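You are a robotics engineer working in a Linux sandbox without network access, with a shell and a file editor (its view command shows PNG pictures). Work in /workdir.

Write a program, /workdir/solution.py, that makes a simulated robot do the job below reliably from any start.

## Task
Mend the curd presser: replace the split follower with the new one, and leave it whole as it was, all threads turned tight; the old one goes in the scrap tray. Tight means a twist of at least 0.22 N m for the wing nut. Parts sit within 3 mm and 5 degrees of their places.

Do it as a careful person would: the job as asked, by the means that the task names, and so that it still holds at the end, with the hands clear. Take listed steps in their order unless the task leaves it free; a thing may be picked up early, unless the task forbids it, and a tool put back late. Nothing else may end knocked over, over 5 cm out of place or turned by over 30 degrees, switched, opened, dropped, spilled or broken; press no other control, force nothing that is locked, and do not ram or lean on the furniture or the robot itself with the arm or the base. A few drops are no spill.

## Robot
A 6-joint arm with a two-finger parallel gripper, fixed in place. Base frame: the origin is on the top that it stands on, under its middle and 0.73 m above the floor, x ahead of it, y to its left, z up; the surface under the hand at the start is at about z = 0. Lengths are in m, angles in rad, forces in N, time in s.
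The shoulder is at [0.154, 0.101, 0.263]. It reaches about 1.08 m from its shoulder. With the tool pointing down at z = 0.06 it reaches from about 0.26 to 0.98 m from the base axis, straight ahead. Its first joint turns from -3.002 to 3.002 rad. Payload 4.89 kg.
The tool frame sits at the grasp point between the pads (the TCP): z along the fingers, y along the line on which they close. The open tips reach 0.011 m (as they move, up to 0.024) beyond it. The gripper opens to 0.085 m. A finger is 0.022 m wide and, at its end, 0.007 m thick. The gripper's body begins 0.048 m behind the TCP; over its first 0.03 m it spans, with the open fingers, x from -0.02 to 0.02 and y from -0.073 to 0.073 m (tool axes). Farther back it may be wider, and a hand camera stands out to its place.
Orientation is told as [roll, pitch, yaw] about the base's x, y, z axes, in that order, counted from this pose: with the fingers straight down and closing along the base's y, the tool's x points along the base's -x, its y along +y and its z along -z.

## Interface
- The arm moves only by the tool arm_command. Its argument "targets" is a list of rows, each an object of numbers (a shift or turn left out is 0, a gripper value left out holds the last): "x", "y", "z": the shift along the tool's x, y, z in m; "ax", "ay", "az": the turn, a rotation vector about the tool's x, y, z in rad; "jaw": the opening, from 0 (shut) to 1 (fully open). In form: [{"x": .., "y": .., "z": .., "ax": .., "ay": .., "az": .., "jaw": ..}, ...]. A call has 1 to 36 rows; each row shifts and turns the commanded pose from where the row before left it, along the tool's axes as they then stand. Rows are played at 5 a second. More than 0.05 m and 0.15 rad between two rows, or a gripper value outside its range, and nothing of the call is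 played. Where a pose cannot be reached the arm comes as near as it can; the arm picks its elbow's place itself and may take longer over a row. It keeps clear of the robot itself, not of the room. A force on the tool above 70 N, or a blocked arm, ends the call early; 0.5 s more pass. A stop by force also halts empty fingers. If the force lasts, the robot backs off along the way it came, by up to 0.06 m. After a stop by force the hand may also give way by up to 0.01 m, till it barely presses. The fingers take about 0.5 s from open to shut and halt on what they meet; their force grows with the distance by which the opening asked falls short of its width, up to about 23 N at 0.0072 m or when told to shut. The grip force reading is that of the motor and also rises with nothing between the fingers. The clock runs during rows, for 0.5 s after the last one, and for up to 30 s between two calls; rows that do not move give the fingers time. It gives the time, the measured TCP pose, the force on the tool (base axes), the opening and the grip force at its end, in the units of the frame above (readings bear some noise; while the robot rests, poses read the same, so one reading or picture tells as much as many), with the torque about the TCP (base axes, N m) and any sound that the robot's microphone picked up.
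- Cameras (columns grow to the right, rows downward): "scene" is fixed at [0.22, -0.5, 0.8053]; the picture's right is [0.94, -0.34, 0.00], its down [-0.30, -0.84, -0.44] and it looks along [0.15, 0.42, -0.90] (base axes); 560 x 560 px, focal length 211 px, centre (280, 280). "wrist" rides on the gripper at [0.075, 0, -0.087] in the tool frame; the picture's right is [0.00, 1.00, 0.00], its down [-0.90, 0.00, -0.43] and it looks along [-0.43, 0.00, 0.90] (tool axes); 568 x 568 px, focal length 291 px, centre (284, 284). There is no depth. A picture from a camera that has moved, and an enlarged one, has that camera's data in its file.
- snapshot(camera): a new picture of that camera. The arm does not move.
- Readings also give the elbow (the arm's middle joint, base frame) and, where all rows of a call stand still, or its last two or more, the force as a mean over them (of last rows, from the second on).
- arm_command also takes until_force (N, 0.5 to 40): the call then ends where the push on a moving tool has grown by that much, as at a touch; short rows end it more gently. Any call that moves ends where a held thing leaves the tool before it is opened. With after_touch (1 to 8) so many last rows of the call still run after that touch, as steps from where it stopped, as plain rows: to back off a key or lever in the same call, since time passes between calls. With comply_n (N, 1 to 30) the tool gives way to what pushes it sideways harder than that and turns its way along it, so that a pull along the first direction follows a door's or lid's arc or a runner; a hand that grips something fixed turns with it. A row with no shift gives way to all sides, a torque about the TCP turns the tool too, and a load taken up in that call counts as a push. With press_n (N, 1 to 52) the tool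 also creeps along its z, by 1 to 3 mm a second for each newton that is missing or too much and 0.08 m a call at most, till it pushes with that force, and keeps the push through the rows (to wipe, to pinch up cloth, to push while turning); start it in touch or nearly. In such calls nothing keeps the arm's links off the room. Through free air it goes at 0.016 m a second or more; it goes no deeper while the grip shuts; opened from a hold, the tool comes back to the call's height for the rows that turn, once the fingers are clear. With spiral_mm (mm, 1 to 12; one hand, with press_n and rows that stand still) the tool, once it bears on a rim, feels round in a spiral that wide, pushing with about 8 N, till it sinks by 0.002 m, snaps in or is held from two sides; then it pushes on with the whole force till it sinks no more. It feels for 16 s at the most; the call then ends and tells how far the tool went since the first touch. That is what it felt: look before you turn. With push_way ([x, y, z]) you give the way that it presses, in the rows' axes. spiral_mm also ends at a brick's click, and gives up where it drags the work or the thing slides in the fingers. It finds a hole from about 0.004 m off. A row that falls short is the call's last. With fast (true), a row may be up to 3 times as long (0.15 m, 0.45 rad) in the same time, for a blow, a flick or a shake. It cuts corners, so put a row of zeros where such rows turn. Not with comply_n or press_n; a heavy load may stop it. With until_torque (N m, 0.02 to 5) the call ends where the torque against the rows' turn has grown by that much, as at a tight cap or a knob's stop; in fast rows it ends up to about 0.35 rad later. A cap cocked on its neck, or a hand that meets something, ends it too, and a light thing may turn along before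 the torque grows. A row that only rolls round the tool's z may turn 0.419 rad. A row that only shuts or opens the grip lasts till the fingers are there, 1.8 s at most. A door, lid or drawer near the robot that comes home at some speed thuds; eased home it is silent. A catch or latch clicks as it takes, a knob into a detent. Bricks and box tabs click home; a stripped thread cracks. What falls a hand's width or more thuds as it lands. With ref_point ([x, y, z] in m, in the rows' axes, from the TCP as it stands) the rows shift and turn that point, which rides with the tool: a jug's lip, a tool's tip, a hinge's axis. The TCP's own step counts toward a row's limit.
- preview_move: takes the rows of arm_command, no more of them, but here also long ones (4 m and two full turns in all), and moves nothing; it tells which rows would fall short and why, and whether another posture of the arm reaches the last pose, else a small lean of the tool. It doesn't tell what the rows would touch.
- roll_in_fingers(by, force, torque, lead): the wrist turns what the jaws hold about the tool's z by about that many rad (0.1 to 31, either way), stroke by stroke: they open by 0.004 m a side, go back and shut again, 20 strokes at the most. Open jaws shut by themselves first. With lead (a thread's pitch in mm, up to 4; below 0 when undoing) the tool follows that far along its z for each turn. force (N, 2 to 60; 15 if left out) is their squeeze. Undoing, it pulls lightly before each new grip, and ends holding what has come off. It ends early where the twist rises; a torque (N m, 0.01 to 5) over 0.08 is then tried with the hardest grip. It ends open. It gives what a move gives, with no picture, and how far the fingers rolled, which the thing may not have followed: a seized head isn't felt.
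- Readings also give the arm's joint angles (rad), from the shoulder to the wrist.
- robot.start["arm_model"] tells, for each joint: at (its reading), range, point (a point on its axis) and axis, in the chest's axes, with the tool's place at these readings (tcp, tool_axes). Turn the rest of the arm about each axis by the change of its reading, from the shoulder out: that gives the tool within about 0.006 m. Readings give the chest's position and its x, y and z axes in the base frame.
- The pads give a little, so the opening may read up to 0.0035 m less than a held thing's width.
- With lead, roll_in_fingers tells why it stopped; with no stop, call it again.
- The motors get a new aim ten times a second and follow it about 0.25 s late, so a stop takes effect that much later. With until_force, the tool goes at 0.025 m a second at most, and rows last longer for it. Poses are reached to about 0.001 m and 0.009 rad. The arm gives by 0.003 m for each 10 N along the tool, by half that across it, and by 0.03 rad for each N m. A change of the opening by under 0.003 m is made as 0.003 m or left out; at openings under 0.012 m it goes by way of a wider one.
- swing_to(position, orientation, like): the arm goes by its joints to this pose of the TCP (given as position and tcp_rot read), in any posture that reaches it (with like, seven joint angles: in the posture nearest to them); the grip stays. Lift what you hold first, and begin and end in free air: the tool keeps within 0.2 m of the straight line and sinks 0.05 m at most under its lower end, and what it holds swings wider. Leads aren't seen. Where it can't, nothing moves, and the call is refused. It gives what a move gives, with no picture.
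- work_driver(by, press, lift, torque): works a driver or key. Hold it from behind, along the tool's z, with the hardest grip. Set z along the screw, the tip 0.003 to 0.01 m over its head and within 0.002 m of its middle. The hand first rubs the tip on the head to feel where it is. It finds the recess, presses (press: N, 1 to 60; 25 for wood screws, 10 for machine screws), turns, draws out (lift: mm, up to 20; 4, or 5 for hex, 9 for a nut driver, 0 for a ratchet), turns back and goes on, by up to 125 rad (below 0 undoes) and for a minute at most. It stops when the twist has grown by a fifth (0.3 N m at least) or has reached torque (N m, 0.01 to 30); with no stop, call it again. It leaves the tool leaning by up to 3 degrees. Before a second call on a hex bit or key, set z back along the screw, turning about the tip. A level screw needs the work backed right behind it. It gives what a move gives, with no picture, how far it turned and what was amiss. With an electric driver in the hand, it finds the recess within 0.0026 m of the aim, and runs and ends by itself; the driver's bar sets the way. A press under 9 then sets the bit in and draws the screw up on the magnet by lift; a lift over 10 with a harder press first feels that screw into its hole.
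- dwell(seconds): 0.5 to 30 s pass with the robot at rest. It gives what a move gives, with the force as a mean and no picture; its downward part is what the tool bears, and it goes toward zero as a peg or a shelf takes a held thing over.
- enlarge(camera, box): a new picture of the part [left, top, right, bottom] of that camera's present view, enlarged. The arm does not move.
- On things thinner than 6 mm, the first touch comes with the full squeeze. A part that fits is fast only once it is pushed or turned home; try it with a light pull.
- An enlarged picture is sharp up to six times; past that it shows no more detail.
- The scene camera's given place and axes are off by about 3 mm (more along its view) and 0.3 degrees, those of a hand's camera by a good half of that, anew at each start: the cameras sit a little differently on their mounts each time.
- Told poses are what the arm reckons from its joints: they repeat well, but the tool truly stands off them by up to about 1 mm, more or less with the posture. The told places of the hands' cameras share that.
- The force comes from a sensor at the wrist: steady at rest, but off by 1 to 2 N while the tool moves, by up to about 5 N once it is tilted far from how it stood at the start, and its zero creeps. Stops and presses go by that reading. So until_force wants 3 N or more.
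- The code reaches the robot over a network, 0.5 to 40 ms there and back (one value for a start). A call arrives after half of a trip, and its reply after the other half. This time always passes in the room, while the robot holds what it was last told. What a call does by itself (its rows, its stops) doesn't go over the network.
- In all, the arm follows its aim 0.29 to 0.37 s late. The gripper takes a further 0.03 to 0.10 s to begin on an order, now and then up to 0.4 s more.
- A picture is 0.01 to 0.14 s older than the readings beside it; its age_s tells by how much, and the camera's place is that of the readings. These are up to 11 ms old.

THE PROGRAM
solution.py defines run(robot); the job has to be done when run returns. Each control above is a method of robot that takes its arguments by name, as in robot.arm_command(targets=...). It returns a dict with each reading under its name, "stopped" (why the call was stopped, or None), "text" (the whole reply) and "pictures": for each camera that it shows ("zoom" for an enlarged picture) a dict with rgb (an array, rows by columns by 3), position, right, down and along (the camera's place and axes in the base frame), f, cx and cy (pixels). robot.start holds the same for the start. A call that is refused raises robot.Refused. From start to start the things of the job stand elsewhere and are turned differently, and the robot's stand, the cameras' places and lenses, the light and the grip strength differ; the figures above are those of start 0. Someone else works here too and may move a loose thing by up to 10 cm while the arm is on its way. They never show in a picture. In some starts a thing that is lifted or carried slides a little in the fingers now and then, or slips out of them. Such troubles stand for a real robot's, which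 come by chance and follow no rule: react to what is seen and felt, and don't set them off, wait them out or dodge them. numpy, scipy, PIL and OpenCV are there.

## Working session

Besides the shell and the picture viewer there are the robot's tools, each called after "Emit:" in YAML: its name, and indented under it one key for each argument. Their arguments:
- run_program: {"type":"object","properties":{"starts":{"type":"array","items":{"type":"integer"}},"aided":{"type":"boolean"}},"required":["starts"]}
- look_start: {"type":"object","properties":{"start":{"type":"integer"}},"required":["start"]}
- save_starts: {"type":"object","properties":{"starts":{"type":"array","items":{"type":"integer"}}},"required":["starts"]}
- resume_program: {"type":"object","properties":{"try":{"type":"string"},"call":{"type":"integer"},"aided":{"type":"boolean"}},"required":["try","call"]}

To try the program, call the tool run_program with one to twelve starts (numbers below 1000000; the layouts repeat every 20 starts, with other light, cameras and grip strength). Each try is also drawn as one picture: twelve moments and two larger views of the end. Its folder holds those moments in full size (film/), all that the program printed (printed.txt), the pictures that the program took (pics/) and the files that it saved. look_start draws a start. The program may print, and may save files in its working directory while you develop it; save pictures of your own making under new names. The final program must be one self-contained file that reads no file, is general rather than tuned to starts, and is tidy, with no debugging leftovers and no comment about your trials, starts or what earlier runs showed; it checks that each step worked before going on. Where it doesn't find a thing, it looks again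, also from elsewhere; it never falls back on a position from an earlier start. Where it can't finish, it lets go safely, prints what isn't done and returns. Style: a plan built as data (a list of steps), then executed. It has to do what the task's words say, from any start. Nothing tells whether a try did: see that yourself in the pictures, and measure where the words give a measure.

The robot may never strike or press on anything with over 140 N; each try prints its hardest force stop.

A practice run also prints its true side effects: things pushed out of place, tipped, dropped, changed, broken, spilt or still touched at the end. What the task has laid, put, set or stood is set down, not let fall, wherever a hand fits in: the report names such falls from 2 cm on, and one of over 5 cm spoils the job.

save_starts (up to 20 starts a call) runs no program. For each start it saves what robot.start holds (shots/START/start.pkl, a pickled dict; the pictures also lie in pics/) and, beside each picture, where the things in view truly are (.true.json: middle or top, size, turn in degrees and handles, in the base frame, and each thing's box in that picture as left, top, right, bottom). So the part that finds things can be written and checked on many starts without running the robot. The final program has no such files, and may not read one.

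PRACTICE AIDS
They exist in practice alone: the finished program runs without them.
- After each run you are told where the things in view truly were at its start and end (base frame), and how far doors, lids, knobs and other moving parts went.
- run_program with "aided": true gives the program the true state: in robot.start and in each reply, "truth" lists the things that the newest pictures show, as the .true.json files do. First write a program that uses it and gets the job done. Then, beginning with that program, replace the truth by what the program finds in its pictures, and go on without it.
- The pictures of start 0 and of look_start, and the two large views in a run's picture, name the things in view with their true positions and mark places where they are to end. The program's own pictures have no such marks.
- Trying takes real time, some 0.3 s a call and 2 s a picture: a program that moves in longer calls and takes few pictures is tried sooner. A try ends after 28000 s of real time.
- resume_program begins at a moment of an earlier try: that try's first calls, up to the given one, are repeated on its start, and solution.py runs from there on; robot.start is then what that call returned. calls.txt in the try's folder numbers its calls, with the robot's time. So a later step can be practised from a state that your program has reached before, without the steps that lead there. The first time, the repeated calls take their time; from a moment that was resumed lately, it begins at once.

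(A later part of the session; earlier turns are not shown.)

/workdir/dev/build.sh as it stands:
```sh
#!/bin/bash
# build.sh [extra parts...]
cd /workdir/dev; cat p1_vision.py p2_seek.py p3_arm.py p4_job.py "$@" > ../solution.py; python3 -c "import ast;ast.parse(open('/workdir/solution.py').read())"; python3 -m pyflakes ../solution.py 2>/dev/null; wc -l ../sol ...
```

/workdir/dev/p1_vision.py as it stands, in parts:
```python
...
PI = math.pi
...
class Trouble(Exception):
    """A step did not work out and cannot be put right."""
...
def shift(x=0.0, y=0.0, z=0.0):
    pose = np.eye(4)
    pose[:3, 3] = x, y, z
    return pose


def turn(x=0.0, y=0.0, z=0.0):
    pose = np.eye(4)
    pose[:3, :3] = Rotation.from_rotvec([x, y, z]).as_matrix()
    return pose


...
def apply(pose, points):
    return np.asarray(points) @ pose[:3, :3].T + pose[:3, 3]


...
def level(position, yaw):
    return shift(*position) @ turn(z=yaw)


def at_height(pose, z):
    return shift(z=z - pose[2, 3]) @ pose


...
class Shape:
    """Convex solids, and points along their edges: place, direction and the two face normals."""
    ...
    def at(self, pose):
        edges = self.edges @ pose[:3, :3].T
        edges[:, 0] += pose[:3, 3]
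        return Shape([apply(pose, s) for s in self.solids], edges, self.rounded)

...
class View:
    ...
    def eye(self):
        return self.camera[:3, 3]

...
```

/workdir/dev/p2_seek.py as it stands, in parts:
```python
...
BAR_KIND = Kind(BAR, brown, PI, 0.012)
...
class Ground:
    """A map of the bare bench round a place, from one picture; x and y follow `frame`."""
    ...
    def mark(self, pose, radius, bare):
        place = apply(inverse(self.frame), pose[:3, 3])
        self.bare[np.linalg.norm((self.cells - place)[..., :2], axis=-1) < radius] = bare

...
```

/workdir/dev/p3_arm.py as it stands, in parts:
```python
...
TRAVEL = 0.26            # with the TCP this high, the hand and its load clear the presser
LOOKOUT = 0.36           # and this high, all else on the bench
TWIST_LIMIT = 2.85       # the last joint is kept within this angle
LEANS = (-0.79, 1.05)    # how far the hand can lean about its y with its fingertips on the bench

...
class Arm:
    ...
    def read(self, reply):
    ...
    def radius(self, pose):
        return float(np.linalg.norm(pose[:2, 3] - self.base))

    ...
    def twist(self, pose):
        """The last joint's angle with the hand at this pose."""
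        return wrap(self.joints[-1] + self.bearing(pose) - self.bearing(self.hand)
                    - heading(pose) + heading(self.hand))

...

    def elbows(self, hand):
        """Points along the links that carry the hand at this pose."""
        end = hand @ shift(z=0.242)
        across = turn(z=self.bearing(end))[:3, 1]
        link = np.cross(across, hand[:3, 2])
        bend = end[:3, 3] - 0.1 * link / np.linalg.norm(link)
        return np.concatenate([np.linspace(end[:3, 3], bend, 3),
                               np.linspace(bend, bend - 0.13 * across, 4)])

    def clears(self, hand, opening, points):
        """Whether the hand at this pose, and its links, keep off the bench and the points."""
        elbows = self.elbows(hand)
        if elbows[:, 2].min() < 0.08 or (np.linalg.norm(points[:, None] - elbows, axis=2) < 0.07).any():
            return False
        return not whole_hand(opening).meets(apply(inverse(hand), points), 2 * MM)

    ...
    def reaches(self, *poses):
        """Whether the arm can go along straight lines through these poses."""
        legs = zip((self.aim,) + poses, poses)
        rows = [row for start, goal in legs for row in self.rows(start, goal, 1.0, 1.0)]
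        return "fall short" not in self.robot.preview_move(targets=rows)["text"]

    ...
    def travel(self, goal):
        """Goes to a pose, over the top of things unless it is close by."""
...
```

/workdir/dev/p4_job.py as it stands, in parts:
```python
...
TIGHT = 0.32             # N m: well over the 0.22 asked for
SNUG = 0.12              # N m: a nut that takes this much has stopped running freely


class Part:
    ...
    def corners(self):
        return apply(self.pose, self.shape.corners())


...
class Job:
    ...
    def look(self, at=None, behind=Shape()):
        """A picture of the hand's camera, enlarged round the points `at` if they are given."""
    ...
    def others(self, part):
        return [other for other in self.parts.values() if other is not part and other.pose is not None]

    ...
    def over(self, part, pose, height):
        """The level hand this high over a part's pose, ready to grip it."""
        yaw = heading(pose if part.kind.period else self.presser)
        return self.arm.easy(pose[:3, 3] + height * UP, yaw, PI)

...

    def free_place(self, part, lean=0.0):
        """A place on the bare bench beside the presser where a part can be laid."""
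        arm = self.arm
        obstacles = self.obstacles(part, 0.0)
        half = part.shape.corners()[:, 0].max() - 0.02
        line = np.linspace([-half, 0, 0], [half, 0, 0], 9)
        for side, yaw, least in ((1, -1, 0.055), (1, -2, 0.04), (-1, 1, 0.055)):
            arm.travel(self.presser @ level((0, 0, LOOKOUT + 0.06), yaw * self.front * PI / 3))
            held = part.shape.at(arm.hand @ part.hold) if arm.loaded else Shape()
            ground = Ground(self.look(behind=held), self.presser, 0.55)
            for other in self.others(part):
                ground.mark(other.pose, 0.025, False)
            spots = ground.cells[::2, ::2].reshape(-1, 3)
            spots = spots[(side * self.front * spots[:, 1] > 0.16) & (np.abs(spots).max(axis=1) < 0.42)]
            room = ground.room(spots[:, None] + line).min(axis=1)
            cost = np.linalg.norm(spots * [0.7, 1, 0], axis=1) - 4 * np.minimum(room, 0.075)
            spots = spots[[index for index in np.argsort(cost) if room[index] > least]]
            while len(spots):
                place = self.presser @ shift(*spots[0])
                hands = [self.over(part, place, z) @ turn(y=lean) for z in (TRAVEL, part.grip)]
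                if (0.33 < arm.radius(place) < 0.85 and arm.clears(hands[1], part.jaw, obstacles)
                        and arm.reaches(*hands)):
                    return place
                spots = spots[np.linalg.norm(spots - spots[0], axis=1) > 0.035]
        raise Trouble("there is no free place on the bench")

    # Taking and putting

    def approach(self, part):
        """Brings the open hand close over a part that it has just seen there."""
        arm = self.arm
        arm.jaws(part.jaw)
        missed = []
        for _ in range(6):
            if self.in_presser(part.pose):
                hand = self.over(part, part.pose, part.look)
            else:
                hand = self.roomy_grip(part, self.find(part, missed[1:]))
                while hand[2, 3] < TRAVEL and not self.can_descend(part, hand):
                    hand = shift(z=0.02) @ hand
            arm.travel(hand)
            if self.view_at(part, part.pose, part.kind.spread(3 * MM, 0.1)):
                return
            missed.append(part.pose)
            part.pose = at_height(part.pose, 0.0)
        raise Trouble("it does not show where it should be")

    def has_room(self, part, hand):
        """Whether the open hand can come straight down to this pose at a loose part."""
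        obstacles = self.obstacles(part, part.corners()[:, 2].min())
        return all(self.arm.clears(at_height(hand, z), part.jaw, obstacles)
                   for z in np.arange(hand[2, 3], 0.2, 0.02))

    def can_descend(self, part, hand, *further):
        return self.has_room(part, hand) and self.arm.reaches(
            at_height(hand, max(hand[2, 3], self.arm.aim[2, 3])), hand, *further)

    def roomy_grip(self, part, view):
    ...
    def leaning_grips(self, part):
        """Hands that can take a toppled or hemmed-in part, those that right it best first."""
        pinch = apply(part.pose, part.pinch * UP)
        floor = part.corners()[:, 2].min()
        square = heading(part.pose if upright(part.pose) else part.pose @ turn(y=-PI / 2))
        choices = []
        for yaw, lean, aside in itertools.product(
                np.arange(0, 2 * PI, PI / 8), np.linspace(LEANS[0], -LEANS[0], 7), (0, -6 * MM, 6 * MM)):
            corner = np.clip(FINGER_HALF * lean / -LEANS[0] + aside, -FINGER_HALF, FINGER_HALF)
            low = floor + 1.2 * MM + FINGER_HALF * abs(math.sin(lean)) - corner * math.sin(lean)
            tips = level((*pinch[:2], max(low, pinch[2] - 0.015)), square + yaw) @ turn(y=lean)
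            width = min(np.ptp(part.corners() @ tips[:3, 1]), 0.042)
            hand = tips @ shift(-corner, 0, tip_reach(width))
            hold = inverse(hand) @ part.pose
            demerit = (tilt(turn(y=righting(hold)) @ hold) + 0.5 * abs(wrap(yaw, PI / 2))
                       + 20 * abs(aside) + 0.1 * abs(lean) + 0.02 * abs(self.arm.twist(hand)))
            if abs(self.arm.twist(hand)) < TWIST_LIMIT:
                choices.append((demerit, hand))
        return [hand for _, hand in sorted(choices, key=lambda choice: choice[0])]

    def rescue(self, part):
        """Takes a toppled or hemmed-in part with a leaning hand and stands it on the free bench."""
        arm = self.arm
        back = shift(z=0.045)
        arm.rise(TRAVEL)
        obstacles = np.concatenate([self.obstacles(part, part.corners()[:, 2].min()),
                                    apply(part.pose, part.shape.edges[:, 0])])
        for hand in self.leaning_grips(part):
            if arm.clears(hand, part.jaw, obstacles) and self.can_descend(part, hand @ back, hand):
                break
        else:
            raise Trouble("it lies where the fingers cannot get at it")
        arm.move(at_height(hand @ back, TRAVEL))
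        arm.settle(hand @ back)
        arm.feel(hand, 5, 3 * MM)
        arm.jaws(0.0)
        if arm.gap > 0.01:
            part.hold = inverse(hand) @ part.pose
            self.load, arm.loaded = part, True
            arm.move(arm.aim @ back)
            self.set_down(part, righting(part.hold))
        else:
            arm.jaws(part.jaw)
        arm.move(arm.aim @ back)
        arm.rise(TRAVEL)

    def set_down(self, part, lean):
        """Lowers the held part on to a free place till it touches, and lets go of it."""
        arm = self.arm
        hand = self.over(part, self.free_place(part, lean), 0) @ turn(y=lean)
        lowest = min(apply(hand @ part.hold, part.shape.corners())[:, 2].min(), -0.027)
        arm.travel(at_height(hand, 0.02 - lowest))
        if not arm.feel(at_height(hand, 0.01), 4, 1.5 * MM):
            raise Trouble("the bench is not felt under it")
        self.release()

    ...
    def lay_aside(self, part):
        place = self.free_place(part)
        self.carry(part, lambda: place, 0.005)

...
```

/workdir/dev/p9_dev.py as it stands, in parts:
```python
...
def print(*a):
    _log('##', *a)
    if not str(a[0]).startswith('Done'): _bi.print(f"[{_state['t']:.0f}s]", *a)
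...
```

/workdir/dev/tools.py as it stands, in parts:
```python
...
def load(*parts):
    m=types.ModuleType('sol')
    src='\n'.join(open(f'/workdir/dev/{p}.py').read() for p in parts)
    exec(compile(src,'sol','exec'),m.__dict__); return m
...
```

View /workdir/runs/016_start6/film.png

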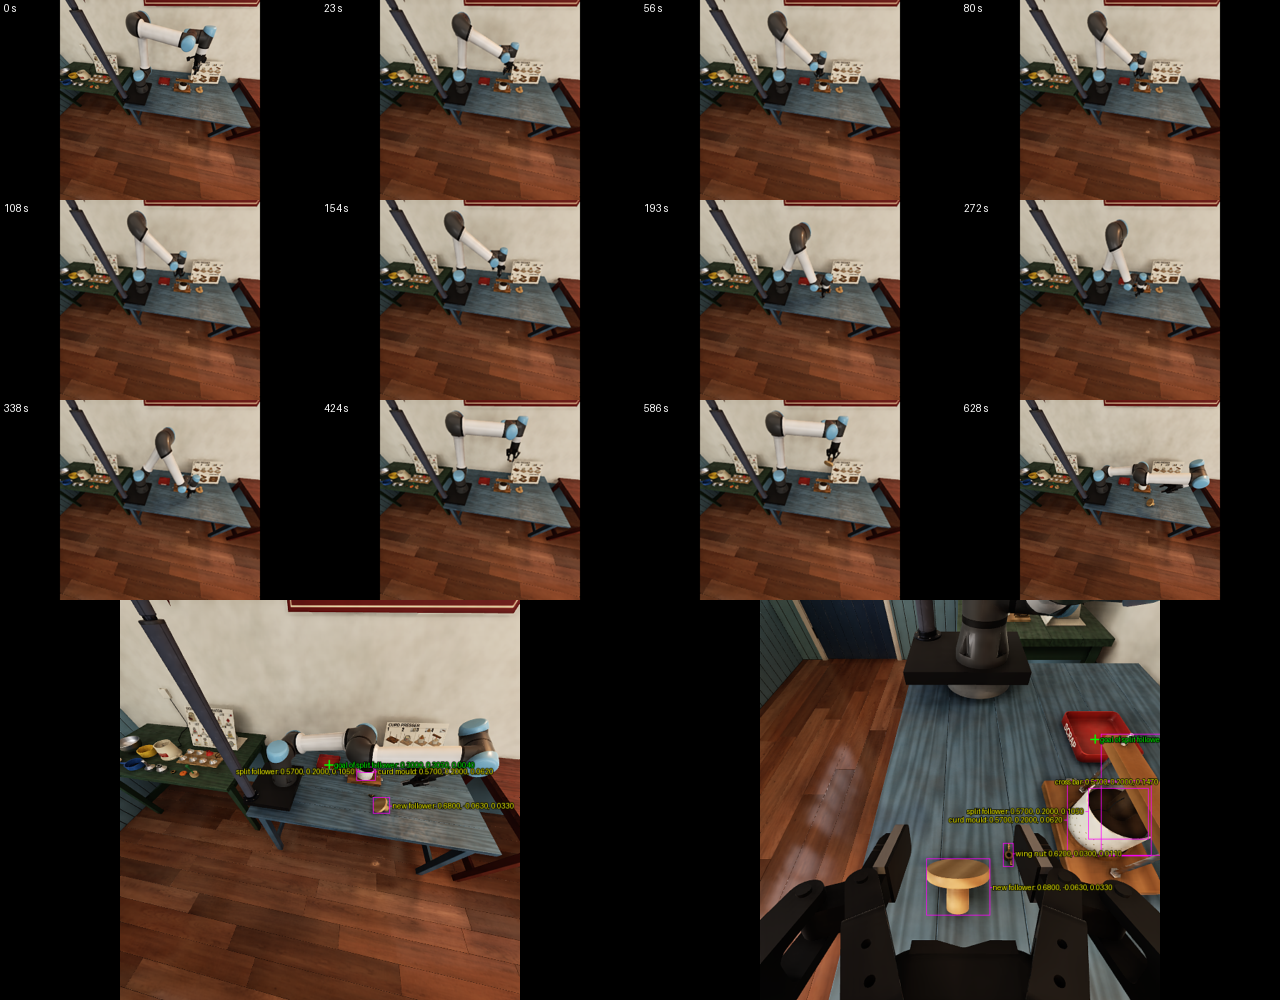

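```bash
cd /workdir && python3 - <<'EOF'
p='dev/p4_job.py'; s=open(p).read()
old=s[s.index('    def free_place(self, part, lean=0.0):'):s.index('    # Taking and putting')]
new='''    def free_places(self, part):
        """Places on the bare bench beside the presser where a part can be laid, the best first."""
        arm = self.arm
        half = part.shape.corners()[:, 0].max() - 0.02
        line = np.linspace([-half, 0, 0], [half, 0, 0], 9)
        for side, yaw, least in ((1, -1, 0.055), (1, -2, 0.04), (-1, 1, 0.055)):
            arm.travel(self.presser @ level((0, 0, LOOKOUT + 0.06), yaw * self.front * PI / 3))
            held = part.shape.at(arm.hand @ part.hold) if arm.loaded else Shape()
            ground = Ground(self.look(behind=held), self.presser, 0.55)
            for other in self.others(part):
                ground.mark(other.pose, 0.025, False)
            spots = ground.cells[::2, ::2].reshape(-1, 3)
            spots = spots[(side * self.front * spots[:, 1] > 0.16) & (np.abs(spots).max(axis=1) < 0.42)]
            room = ground.room(spots[:, None] + line).min(axis=1)
            cost = np.linalg.norm(spots * [0.7, 1, 0], axis=1) - 4 * np.minimum(room, 0.075)
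            spots = spots[[index for index in np.argsort(cost) if room[index] > least]]
            while len(spots):
                yield self.presser @ shift(*spots[0])
                spots = spots[np.linalg.norm(spots - spots[0], axis=1) > 0.035]

    def free_place(self, part, stances=(np.eye(4),)):
        """A free place, and the hand at it in the first of these stances that has room there."""
        arm = self.arm
        obstacles = self.obstacles(part, 0.0)
        for place in self.free_places(part):
            for stance in stances:
                hand = self.over(part, place, part.grip) @ stance
                way = [at_height(hand, TRAVEL), hand, hand @ BACK, at_height(hand @ BACK, TRAVEL)]
                if arm.suits(hand) and arm.clears(hand, part.jaw, obstacles) and arm.reaches(*way):
                    return place, hand
        raise Trouble("there is no free place on the bench")

'''
s=s.replace(old,new)
s=s.replace('''        hand = self.over(part, self.free_place(part, lean), 0) @ turn(y=lean)
        lowest = min(apply(hand @ part.hold, part.shape.corners())[:, 2].min(), -0.027)
''','''        yaws = (0,) if part.kind is BAR_KIND else (0, PI / 2, -PI / 2, PI)
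        _, hand = self.free_place(part, [turn(z=yaw) @ turn(y=lean) for yaw in yaws])
        lowest = min(apply(at_height(hand, 0) @ part.hold, part.shape.corners())[:, 2].min(), -0.027)
''')
s=s.replace('''        place = self.free_place(part)
''','''        place, _ = self.free_place(part)
''')
s=s.replace('''        back = shift(z=0.045)
''','')
a=s.index('    def rescue(self, part):'); b=s.index('    def set_down(')
s=s[:a]+s[a:b].replace('@ back','@ BACK')+s[b:]
s=s.replace('''SNUG = 0.12              # N m: a nut that takes this much has stopped running freely
''','''SNUG = 0.12              # N m: a nut that takes this much has stopped running freely
BACK = shift(z=0.045)    # from a grip to where the open fingers are clear of the part
''')
s=s.replace('''            if abs(self.arm.twist(hand)) < TWIST_LIMIT:
                choices.append''','''            if self.arm.suits(hand):
                choices.append''')
open(p,'w').write(s)
p='dev/p3_arm.py'; s=open(p).read()
s=s.replace('''    def elbows(self, hand):''','''    def suits(self, hand):
        """Whether the hand at this pose leaves the joints some way to go."""
        return abs(self.twist(hand)) < TWIST_LIMIT and 0.3 < self.radius(hand @ WRIST) < 0.9

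    def elbows(self, hand):''')
s=s.replace("        end = hand @ shift(z=0.242)\n","        end = hand @ WRIST\n")
s=s.replace('''LEANS = (''','''WRIST = shift(z=0.242)   # where the last two joints' axes cross, in the hand's frame
LEANS = (''')
open(p,'w').write(s)
EOF
grep -n "arm.radius\|TWIST_LIMIT" dev/p*.py; python3 - <<'EOF'
import pickle,glob,numpy as np
for s in range(20):
    try: d=pickle.load(open(f'/workdir/shots/{s}/start.pkl','rb'))
    except Exception as e: print(s,e); continue
    import json
    t=json.load(open(glob.glob(f'/workdir/shots/{s}/pics/*scene*.true.json')[0]))
    t=t if isinstance(t,list) else t.get('things',t)
    m=d['arm_model']; base=np.add(d['chest position'],m['point'][0])[:2]
    out={x['name']:x.get('centre',x.get('top')) for x in t}
    print(s, base.round(3), {k:(np.round(v[:2],2).tolist(), round(float(np.linalg.norm(np.array(v[:2])-base)),2)) for k,v in out.items() if v is not None and k in('curd mould','new follower','scrap')})
EOF
```

```text
dev/p3_arm.py:7:TWIST_LIMIT = 2.85       # the last joint is kept within this angle
dev/p3_arm.py:63:        return abs(self.twist(hand)) < TWIST_LIMIT and 0.3 < self.radius(hand @ WRIST) < 0.9
dev/p4_job.py:92:            if 0.3 < self.arm.radius(hand) < 0.9:
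dev/p4_job.py:188:            if not 0.3 < arm.radius(lead) < 0.9:
dev/p4_job.py:288:        hands = sorted((each for each in hands if abs(arm.twist(each)) < TWIST_LIMIT), key=demerit)
0 [0.06 0.  ] {'curd mould': ([0.3, -0.42], 0.48), 'new follower': ([0.14, -0.55], 0.55), 'scrap': ([0.4, -0.15], 0.38)}
1 [0.06 0.  ] {'curd mould': ([0.25, -0.47], 0.51), 'new follower': ([0.12, -0.68], 0.68), 'scrap': ([0.36, -0.2], 0.36)}
2 [0.06 0.  ] {'curd mould': ([0.2, -0.57], 0.59), 'new follower': ([0.18, -0.83], 0.84), 'scrap': ([0.3, -0.3], 0.39)}
3 [ 0.06 -0.  ] {'curd mould': ([0.25, -0.42], 0.46), 'new follower': ([0.23, -0.65], 0.67), 'scrap': ([0.36, -0.15], 0.33)}
4 [0.06 0.  ] {'curd mould': ([0.3, -0.52], 0.57), 'new follower': ([0.2, -0.75], 0.76), 'scrap': ([0.4, -0.25], 0.43)}
5 [0.06 0.  ] {'curd mould': ([0.3, -0.52], 0.57), 'new follower': ([0.22, -0.82], 0.84), 'scrap': ([0.4, -0.25], 0.43)}
6 [0.06 0.  ] {'curd mould': ([0.57, 0.2], 0.55), 'new follower': ([0.81, 0.2], 0.78), 'scrap': ([0.3, 0.3], 0.39)}
7 [ 0.06 -0.  ] {'curd mould': ([0.25, -0.52], 0.55), 'new follower': ([0.22, -0.78], 0.8), 'scrap': ([0.36, -0.25], 0.39)}
8 [0.06 0.  ] {'curd mould': ([0.3, -0.52], 0.57), 'new follower': ([0.3, -0.77], 0.8), 'scrap': ([0.4, -0.25], 0.43)}
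9 [0.06 0.  ] {'curd mould': ([0.25, -0.52], 0.55), 'new follower': ([0.17, -0.84], 0.85), 'scrap': ([0.36, -0.25], 0.39)}
10 [0.06 0.  ] {'curd mould': ([0.25, -0.52], 0.55), 'new follower': ([0.26, -0.8], 0.82), 'scrap': ([0.36, -0.25], 0.39)}
11 [ 0.06 -0.  ] {'curd mould': ([0.25, -0.42], 0.46), 'new follower': ([0.25, -0.66], 0.68), 'scrap': ([0.36, -0.15], 0.33)}
12 [0.06 0.  ] {'curd mould': ([0.3, -0.52], 0.57), 'new follower': ([0.33, -0.79], 0.83), 'scrap': ([0.4, -0.25], 0.43)}
13 [0.06 0.  ] {'curd mould': ([0.25, -0.57], 0.6), 'new follower': ([0.2, -0.88], 0.89), 'scrap': ([0.36, -0.3], 0.42)}
14 [ 0.06 -0.  ] {'curd mould': ([0.3, -0.52], 0.57), 'new follower': ([0.26, -0.8], 0.83), 'scrap': ([0.4, -0.25], 0.43)}
15 [0.06 0.  ] {'curd mould': ([0.2, -0.57], 0.59), 'new follower': ([0.12, -0.78], 0.79), 'scrap': ([0.3, -0.3], 0.39)}
16 [0.06 0.  ] {'curd mould': ([0.3, -0.47], 0.53), 'new follower': ([0.22, -0.67], 0.69), 'scrap': ([0.4, -0.2], 0.4)}
17 [ 0.06 -0.  ] {'curd mould': ([0.2, -0.57], 0.59), 'new follower': ([0.15, -0.82], 0.82), 'scrap': ([0.3, -0.3], 0.39)}
18 [0.06 0.  ] {'curd mould': ([0.3, -0.52], 0.57), 'new follower': ([0.16, -0.73], 0.74), 'scrap': ([0.4, -0.25], 0.43)}
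19 [0.06 0.  ] {'curd mould': ([0.3, -0.52], 0.57), 'new follower': ([0.19, -0.71], 0.72), 'scrap': ([0.4, -0.25], 0.43)}
```

```bash
cd /workdir && python3 - <<'EOF'
p='dev/p4_job.py'; s=open(p).read()
s=s.replace('''                while hand[2, 3] < TRAVEL and not self.can_descend(part, hand):
                    hand = shift(z=0.02) @ hand
''','''                while not self.can_descend(part, hand):
                    if hand[2, 3] > TRAVEL:
                        return
                    hand = shift(z=0.03) @ hand
''')
s=s.replace('''        """Brings the open hand close over a part that it has just seen there."""''','''        """Finds a part again and brings the open hand as close over it as it can get."""''')
s=s.replace('''        return self.has_room(part, hand) and self.arm.reaches(
            at_height(hand, max(hand[2, 3], self.arm.aim[2, 3])), hand, *further)
''','''        top = at_height(hand, max(hand[2, 3], min(self.arm.aim[2, 3], TRAVEL)))
        return self.has_room(part, hand) and self.arm.reaches(top, hand, *further)
''')
open(p,'w').write(s)
p='dev/p3_arm.py'; s=open(p).read()
s=s.replace("0.3 < self.radius(hand @ WRIST) < 0.9","0.32 < self.radius(hand @ WRIST) < 0.84")
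open(p,'w').write(s)
EOF
dev/build.sh p9_dev.py
```

```text
1496 ../solution.py
```

Emit:
run_program:
  starts: [1,3,4,5,7,8,10,11]
  aided: true

```text
start 1: the program ran to its end; ended at 868 s after 660 calls; force stops 0; side effects: none; picture: runs/017_start1/film.png
truly, at the start (base frame, m): curd mould middle [0.25, -0.47, 0.062], turned -90.0 degrees; new follower middle [0.121, -0.676, 0.033], turned 158.0 degrees; cross bar middle [0.25, -0.47, 0.147], turned -90.0 degrees; wing nut middle [0.25, -0.385, 0.166], turned -90.0 degrees; wing nut middle [0.25, -0.555, 0.166], turned -90.0 degrees; split follower middle [0.25, -0.47, 0.105], turned -90.0 degrees; scrap top [0.355, -0.2, 0.004], turned -90.0 degrees; scrap tray middle [0.355, -0.2, 0.015], turned -90.0 degrees
truly, at the end (base frame, m): curd mould middle [0.25, -0.47, 0.061], turned -90.0 degrees; new follower middle [0.25, -0.471, 0.105], turned 164.0 degrees; cross bar middle [0.25, -0.47, 0.147], turned -91.0 degrees; wing nut middle [0.25, -0.385, 0.166], turned 42.0 degrees; wing nut middle [0.25, -0.555, 0.167], turned -36.0 degrees; split follower middle [0.356, -0.199, 0.037], turned -90.0 degrees; scrap top [0.355, -0.2, 0.004], turned -90.0 degrees; leaflet middle [0.496, -0.774, 0.133], turned -99.0 degrees
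[791s]   it took 0.33 N m
[849s]   it took 0.37 N m
end at 867.7 calls 660

start 3: the program ran to its end; ended at 960 s after 751 calls; force stops 0; side effects: none; picture: runs/017_start3/film.png
truly, at the start (base frame, m): curd mould middle [0.25, -0.42, 0.062], turned -90.0 degrees; new follower middle [0.23, -0.65, 0.033], turned 169.0 degrees; cross bar middle [0.25, -0.42, 0.147], turned -90.0 degrees; wing nut middle [0.25, -0.335, 0.166], turned -90.0 degrees; wing nut middle [0.25, -0.505, 0.166], turned -90.0 degrees; split follower middle [0.25, -0.42, 0.105], turned -90.0 degrees; scrap top [0.355, -0.15, 0.004], turned -90.0 degrees
truly, at the end (base frame, m): curd mould middle [0.25, -0.42, 0.061], turned -90.0 degrees; new follower middle [0.25, -0.421, 0.105], turned 120.0 degrees; cross bar middle [0.25, -0.419, 0.147], turned -91.0 degrees; wing nut middle [0.25, -0.335, 0.166], turned -106.0 degrees; wing nut middle [0.25, -0.505, 0.167], turned -90.0 degrees; leaflet middle [0.516, -0.596, 0.133], turned -84.0 degrees
[859s]   it took 0.34 N m
[943s]   it took 0.33 N m
end at 960.3 calls 751

start 4: the program ran to its end; ended at 721 s after 522 calls; force stops 0; side effects: none; picture: runs/017_start4/film.png
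truly, at the start (base frame, m): curd mould middle [0.3, -0.52, 0.062], turned -90.0 degrees; new follower middle [0.205, -0.75, 0.033], turned 0.0 degrees; cross bar middle [0.3, -0.52, 0.147], turned -90.0 degrees; wing nut middle [0.3, -0.435, 0.166], turned -90.0 degrees; wing nut middle [0.3, -0.605, 0.166], turned -90.0 degrees; split follower middle [0.3, -0.52, 0.105], turned -90.0 degrees; scrap top [0.405, -0.25, 0.004], turned -90.0 degrees; scrap tray middle [0.405, -0.25, 0.015], turned -90.0 degrees
truly, at the end (base frame, m): curd mould middle [0.3, -0.52, 0.062], turned -90.0 degrees; new follower middle [0.3, -0.52, 0.105], turned -23.0 degrees; cross bar middle [0.3, -0.52, 0.147], turned -90.0 degrees; wing nut middle [0.231, -0.468, 0.035], turned 50.0 degrees; wing nut middle [0.3, -0.605, 0.167], turned 15.0 degrees; split follower middle [0.407, -0.249, 0.037], turned -90.0 degrees; leaflet middle [0.586, -0.827, 0.133], turned -107.0 degrees
[658s]   it slipped from the fingers
[721s] Could not put the near nut on its stud: it does not show where it should be.
[721s] Not done: put the near nut on its stud; screw the near nut down; tighten the near nut; tighten the far nut; check the presser; lift the hand clear.
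end at 721.3 calls 522

start 5: the program ran to its end; ended at 308 s after 195 calls; force stops 0; side effects: none; picture: runs/017_start5/film.png
truly, at the start (base frame, m): curd mould middle [0.3, -0.52, 0.062], turned -90.0 degrees; new follower middle [0.217, -0.822, 0.033], turned -50.0 degrees; cross bar middle [0.3, -0.52, 0.147], turned -90.0 degrees; wing nut middle [0.3, -0.435, 0.166], turned -90.0 degrees; wing nut middle [0.3, -0.605, 0.166], turned -90.0 degrees; split follower middle [0.3, -0.52, 0.105], turned -90.0 degrees; scrap top [0.405, -0.25, 0.004], turned -90.0 degrees; scrap tray middle [0.405, -0.25, 0.015], turned -90.0 degrees
truly, at the end (base frame, m): curd mould middle [0.3, -0.52, 0.062], turned -90.0 degrees; new follower middle [0.217, -0.822, 0.033], turned -50.0 degrees; cross bar middle [0.3, -0.52, 0.147], turned -90.0 degrees; wing nut middle [0.13, -0.52, 0.011], turned 90.0 degrees; wing nut middle [0.3, -0.605, 0.174], turned 85.0 degrees; split follower middle [0.3, -0.52, 0.105], turned -90.0 degrees; scrap top [0.405, -0.25, 0.004], turned -90.0 degrees; leaflet middle [0.547, -0.81, 0.133], turned -73.0 degrees
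[308s] Could not unscrew the far nut: the fingers do not get hold of the nut.
[308s] Not done: unscrew the far nut; lay the far nut aside; lay the cross bar aside; put the split follower in the scrap tray; put the new follower in the mould; put the cross bar on the studs; put the far nut on its stud; screw the far nut down; put the near nut on its stud; screw the near nut down; tighten the near nut; tighten the far nut; check the presser; lift the hand clear.
end at 307.5 calls 195

start 7: the program ran to its end; ended at 868 s after 664 calls; force stops 0; side effects: none; picture: runs/017_start7/film.png
truly, at the start (base frame, m): curd mould middle [0.25, -0.52, 0.062], turned -90.0 degrees; new follower middle [0.225, -0.781, 0.033], turned 170.0 degrees; cross bar middle [0.25, -0.52, 0.147], turned -90.0 degrees; wing nut middle [0.25, -0.435, 0.166], turned -90.0 degrees; wing nut middle [0.25, -0.605, 0.166], turned -90.0 degrees; split follower middle [0.25, -0.52, 0.105], turned -90.0 degrees; scrap top [0.355, -0.25, 0.004], turned -90.0 degrees; scrap tray middle [0.355, -0.25, 0.015], turned -90.0 degrees
truly, at the end (base frame, m): curd mould middle [0.25, -0.52, 0.061], turned -90.0 degrees; new follower middle [0.249, -0.52, 0.105], turned 168.0 degrees; cross bar middle [0.249, -0.521, 0.147], turned -90.0 degrees; wing nut middle [0.25, -0.435, 0.166], turned -85.0 degrees; wing nut middle [0.25, -0.605, 0.167], turned -92.0 degrees; split follower middle [0.355, -0.249, 0.037], turned -90.0 degrees; scrap top [0.355, -0.25, 0.004], turned -90.0 degrees; leaflet middle [0.521, -0.736, 0.133], turned -97.0 degrees
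[802s]   it took 0.38 N m
[851s]   it took 0.33 N m
end at 867.9 calls 664

start 8: the program ran to its end; ended at 922 s after 698 calls; force stops 0; side effects: none; picture: runs/017_start8/film.png
truly, at the start (base frame, m): curd mould middle [0.3, -0.52, 0.062], turned -90.0 degrees; new follower middle [0.296, -0.768, 0.033], turned -22.0 degrees; cross bar middle [0.3, -0.52, 0.147], turned -90.0 degrees; wing nut middle [0.3, -0.435, 0.166], turned -90.0 degrees; wing nut middle [0.3, -0.605, 0.166], turned -90.0 degrees; split follower middle [0.3, -0.52, 0.105], turned -90.0 degrees; scrap top [0.405, -0.25, 0.004], turned -90.0 degrees
truly, at the end (base frame, m): curd mould middle [0.3, -0.52, 0.061], turned -90.0 degrees; new follower middle [0.301, -0.52, 0.105], turned -51.0 degrees; cross bar middle [0.3, -0.52, 0.147], turned -91.0 degrees; wing nut middle [0.3, -0.435, 0.166], turned -125.0 degrees; wing nut middle [0.3, -0.605, 0.167], turned -68.0 degrees; split follower middle [0.408, -0.25, 0.037], turned -90.0 degrees; leaflet middle [0.54, -0.866, 0.133], turned -73.0 degrees
[838s]   it took 0.33 N m
[903s]   it took 0.32 N m
end at 921.7 calls 698

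start 10: the program ran to its end; ended at 919 s after 708 calls; force stops 0; side effects: none; picture: runs/017_start10/film.png
truly, at the start (base frame, m): curd mould middle [0.25, -0.52, 0.062], turned -90.0 degrees; new follower middle [0.255, -0.801, 0.033], turned 163.0 degrees; cross bar middle [0.25, -0.52, 0.147], turned -90.0 degrees; wing nut middle [0.25, -0.605, 0.166], turned -90.0 degrees; split follower middle [0.25, -0.52, 0.105], turned -90.0 degrees; scrap top [0.355, -0.25, 0.004], turned -90.0 degrees; scrap tray middle [0.355, -0.25, 0.015], turned -90.0 degrees
truly, at the end (base frame, m): curd mould middle [0.25, -0.52, 0.061], turned -90.0 degrees; new follower middle [0.25, -0.521, 0.105], turned 159.0 degrees; cross bar middle [0.25, -0.521, 0.147], turned -91.0 degrees; wing nut middle [0.25, -0.435, 0.166], turned 91.0 degrees; wing nut middle [0.25, -0.605, 0.167], turned -121.0 degrees; split follower middle [0.355, -0.248, 0.037], turned -90.0 degrees; scrap top [0.355, -0.25, 0.004], turned -90.0 degrees; leaflet middle [0.521, -0.753, 0.133], turned -90.0 degrees
[836s]   it took 0.36 N m
[901s]   it took 0.34 N m
end at 919.1 calls 708

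start 11: the program ran to its end; ended at 877 s after 623 calls; force stops 0; side effects: none; picture: runs/017_start11/film.png
truly, at the start (base frame, m): curd mould middle [0.25, -0.42, 0.062], turned -90.0 degrees; new follower middle [0.248, -0.658, 0.033], turned -62.0 degrees; cross bar middle [0.25, -0.42, 0.147], turned -90.0 degrees; wing nut middle [0.25, -0.505, 0.166], turned -90.0 degrees; split follower middle [0.25, -0.42, 0.105], turned -90.0 degrees; scrap top [0.355, -0.15, 0.004], turned -90.0 degrees
truly, at the end (base frame, m): curd mould middle [0.25, -0.42, 0.061], turned -90.0 degrees; new follower middle [0.249, -0.421, 0.105], turned 53.0 degrees; cross bar middle [0.25, -0.42, 0.147], turned -89.0 degrees; wing nut middle [0.25, -0.335, 0.165], turned -132.0 degrees; wing nut middle [0.25, -0.505, 0.168], turned -63.0 degrees; split follower middle [0.356, -0.15, 0.037], turned -90.0 degrees; scrap top [0.355, -0.15, 0.004], turned -90.0 degrees; scrap tray middle [0.355, -0.15, 0.015], turned -90.0 degrees
[877s] Could not tighten the near nut: the nut does not come tight.
[877s] Not done: tighten the near nut; tighten the far nut; check the presser; lift the hand clear.
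end at 877.3 calls 623
```

```bash
cd /workdir; echo "=== 5"; tail -42 runs/017_start5/log.txt | cut -c1-200
```

```text
=== 5
156 t235.1 spin.wind_back.roll n8 p 300.3 -605.3 183.1 r -3 -2 -2963 j7 1.56 F[0.4, -0.4, -0.1] Tz0.0 g50.8  
157 t236.8 unscrew.spin n2 p 300.1 -604.7 184.3 r -3 -2 -2963 j7 1.56 F[0.4, 0.1, 0.2] Tz0.02 g18.0  
158 t239.1 unscrew.spin.roll n8 p 298.6 -605.3 184.9 r 2 3 172 j7 -1.57 F[-5.6, -0.1, 0.2] Tz-0.02 g18.0  
159 t240.5 unscrew.spin.jaws n1 p 298.5 -605.3 184.8 r 4 3 176 j7 -1.58 F[0.4, -0.3, -0.2] Tz0.02 g50.8  
160 t242.7 spin.wind_back.roll n8 p 299.8 -605.0 184.7 r 2 2 -2969 j7 1.57 F[0.0, -0.6, -0.4] Tz0.0 g50.8  
161 t243.9 unscrew.spin n2 p 299.8 -604.8 184.6 r 0 2 -2969 j7 1.57 F[0.0, 0.3, -0.1] Tz0.02 g18.0  
162 t246.1 unscrew.spin.roll n8 p 299.0 -604.9 185.1 r 4 4 178 j7 -1.58 F[-2.4, 0.0, -0.6] Tz-0.05 g18.0  
163 t247.1 unscrew.spin.jaws n1 p 300.1 -605.0 185.0 r 3 3 180 j7 -1.58 F[0.0, 0.0, -0.8] Tz-0.01 g50.8  
164 t249.3 spin.wind_back.roll n8 p 300.1 -604.9 184.8 r 2 0 -2965 j7 1.56 F[0.1, -1.0, -1.0] Tz0.02 g50.8  
165 t250.7 unscrew.spin n2 p 300.0 -604.7 185.0 r 2 0 -2964 j7 1.56 F[-0.3, 0.0, -0.3] Tz0.03 g18.0  
166 t252.9 unscrew.spin.roll n8 p 298.9 -605.1 185.8 r 4 4 178 j7 -1.58 F[-2.7, 0.1, -0.4] Tz-0.02 g18.0  
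167 t254.1 unscrew.spin.jaws n1 p 299.6 -605.1 185.5 r 2 -5 171 j7 -1.57 F[0.0, -0.7, -0.8] Tz0.02 g50.8  
168 t256.4 spin.wind_back.roll n8 p 299.6 -604.9 185.1 r 0 0 -2964 j7 1.56 F[-0.1, -0.7, -0.2] Tz0.01 g50.8  
169 t258.6 unscrew.spin n2 p 299.6 -604.8 185.3 r 0 0 -2964 j7 1.56 F[-0.2, -1.4, -3.0] Tz0.03 g18.0  
170 t260.8 unscrew.spin.roll n8 p 299.0 -605.1 186.2 r 2 3 173 j7 -1.57 F[-2.3, 0.2, -1.1] Tz-0.02 g18.0  
171 t262.7 unscrew.spin.jaws n1 p 300.0 -605.1 186.0 r -1 -5 172 j7 -1.57 F[0.3, -0.6, -0.6] Tz0.01 g50.8  
172 t264.9 spin.wind_back.roll n8 p 299.9 -605.0 185.7 r 0 -2 -2969 j7 1.57 F[-0.1, -1.2, -0.6] Tz0.0 g50.8  
173 t266.1 unscrew.spin n2 p 299.9 -604.8 186.5 r 0 -2 -2967 j7 1.57 F[0.4, -0.7, 0.1] Tz0.0 g18.0  
174 t268.3 unscrew.spin.roll n8 p 298.8 -605.1 187.3 r 2 2 178 j7 -1.58 F[-2.7, -0.5, -0.8] Tz-0.03 g18.0  
175 t269.5 unscrew.spin.jaws n1 p 299.8 -605.1 187.2 r 4 2 171 j7 -1.57 F[-0.3, -0.9, -0.9] Tz0.01 g50.8  
176 t271.7 spin.wind_back.roll n8 p 299.9 -605.1 187.0 r -5 0 -2958 j7 1.56 F[-0.1, -1.0, -0.8] Tz0.0 g50.8  
177 t273.1 unscrew.spin n2 p 299.8 -604.7 187.1 r 2 0 -2957 j7 1.56 F[0.0, -0.1, 0.7] Tz0.02 g18.0  
178 t275.3 unscrew.spin.roll n8 p 298.9 -604.8 187.7 r 2 4 180 j7 -1.58 F[-2.4, 0.4, 0.1] Tz-0.01 g18.0  
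179 t276.5 unscrew.spin.jaws n1 p 299.9 -605.1 187.5 r 2 4 180 j7 -1.58 F[0.1, -1.1, -0.2] Tz0.01 g50.8  
180 t278.7 spin.wind_back.roll n8 p 299.9 -604.8 187.0 r 0 -2 -2960 j7 1.56 F[0.3, -0.8, -0.3] Tz0.01 g50.8  
181 t280.9 unscrew.spin n2 p 299.8 -604.8 187.3 r 0 -2 -2953 j7 1.55 F[0.5, -2.0, -3.3] Tz-0.04 g18.0  
182 t283.4 unscrew.spin.roll n8 p 298.9 -604.8 187.9 r 2 2 182 j7 -1.58 F[-3.5, 0.6, -0.9] Tz0.05 g18.0  
183 t285.3 unscrew.spin.jaws n1 p 299.9 -605.5 187.8 r 0 2 177 j7 -1.58 F[0.0, -0.8, -0.4] Tz0.02 g50.8  
184 t287.5 spin.wind_back.roll n8 p 300.0 -605.5 187.8 r 0 0 -2960 j7 1.56 F[0.3, -1.3, -0.2] Tz0.01 g50.8  
185 t289.5 unscrew.spin n2 p 300.0 -604.7 187.8 r -2 0 -2955 j7 1.55 F[0.2, -1.5, -2.7] Tz-0.01 g18.0  
186 t291.7 unscrew.spin.roll n8 p 299.4 -605.1 190.0 r 0 4 187 j7 -1.59 F[-2.4, 1.2, -0.2] Tz0.01 g18.0  
187 t293.7 unscrew.spin.jaws n1 p 300.4 -605.1 189.2 r 0 4 178 j7 -1.58 F[0.1, -0.7, -0.2] Tz0.01 g50.8  
188 t296.0 spin.wind_back.roll n8 p 299.9 -605.0 188.7 r 2 -2 -2948 j7 1.55 F[-0.1, -1.0, 0.0] Tz0.02 g50.8  
189 t297.2 unscrew.spin n2 p 299.8 -604.8 188.5 r 0 -1 -2951 j7 1.55 F[-0.1, 0.1, 0.5] Tz-0.01 g16.8  
190 t299.4 unscrew.spin.roll n8 p 316.2 -599.9 192.5 r 2 -44 190 j7 -1.58 F[43.7, 13.6, 7.8] Tz-0.04 g0.0  
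191 t301.5 unscrew.spin.jaws n1 p 316.9 -599.7 192.3 r 2 -45 197 j7 -1.59 F[-0.7, -1.1, -0.5] Tz0.02 g51.6  
192 t303.7 spin.wind_back.roll n8 p 299.6 -605.0 188.6 r 3 -2 -2949 j7 1.55 F[0.4, -0.8, -1.1] Tz0.0 g51.6  
193 t304.9 unscrew.spin n2 p 299.7 -605.0 188.7 r 2 -2 -2949 j7 1.55 F[0.5, -0.6, -0.2] Tz0.01 g41.2  
194 t305.9 give_up.jaws n1 p 299.7 -604.9 188.7 r 2 -2 -2949 j7 1.55 F[0.4, -0.7, -0.3] Tz0.02 g64.0  
195 t307.5 give_up.rise.move n5 p 299.7 -604.6 359.8 r 3 -2 -2949 j7 1.55 F[-0.1, -0.6, 0.0] Tz0.01 g64.0  
## Could not unscrew the far nut: the fingers do not get hold of the nut.
## Not done: unscrew the far nut; lay the far nut aside; lay the cross bar aside; put the split follower in the scrap tray; put the new follower in the mould; put the cross bar on the studs; put the f
```

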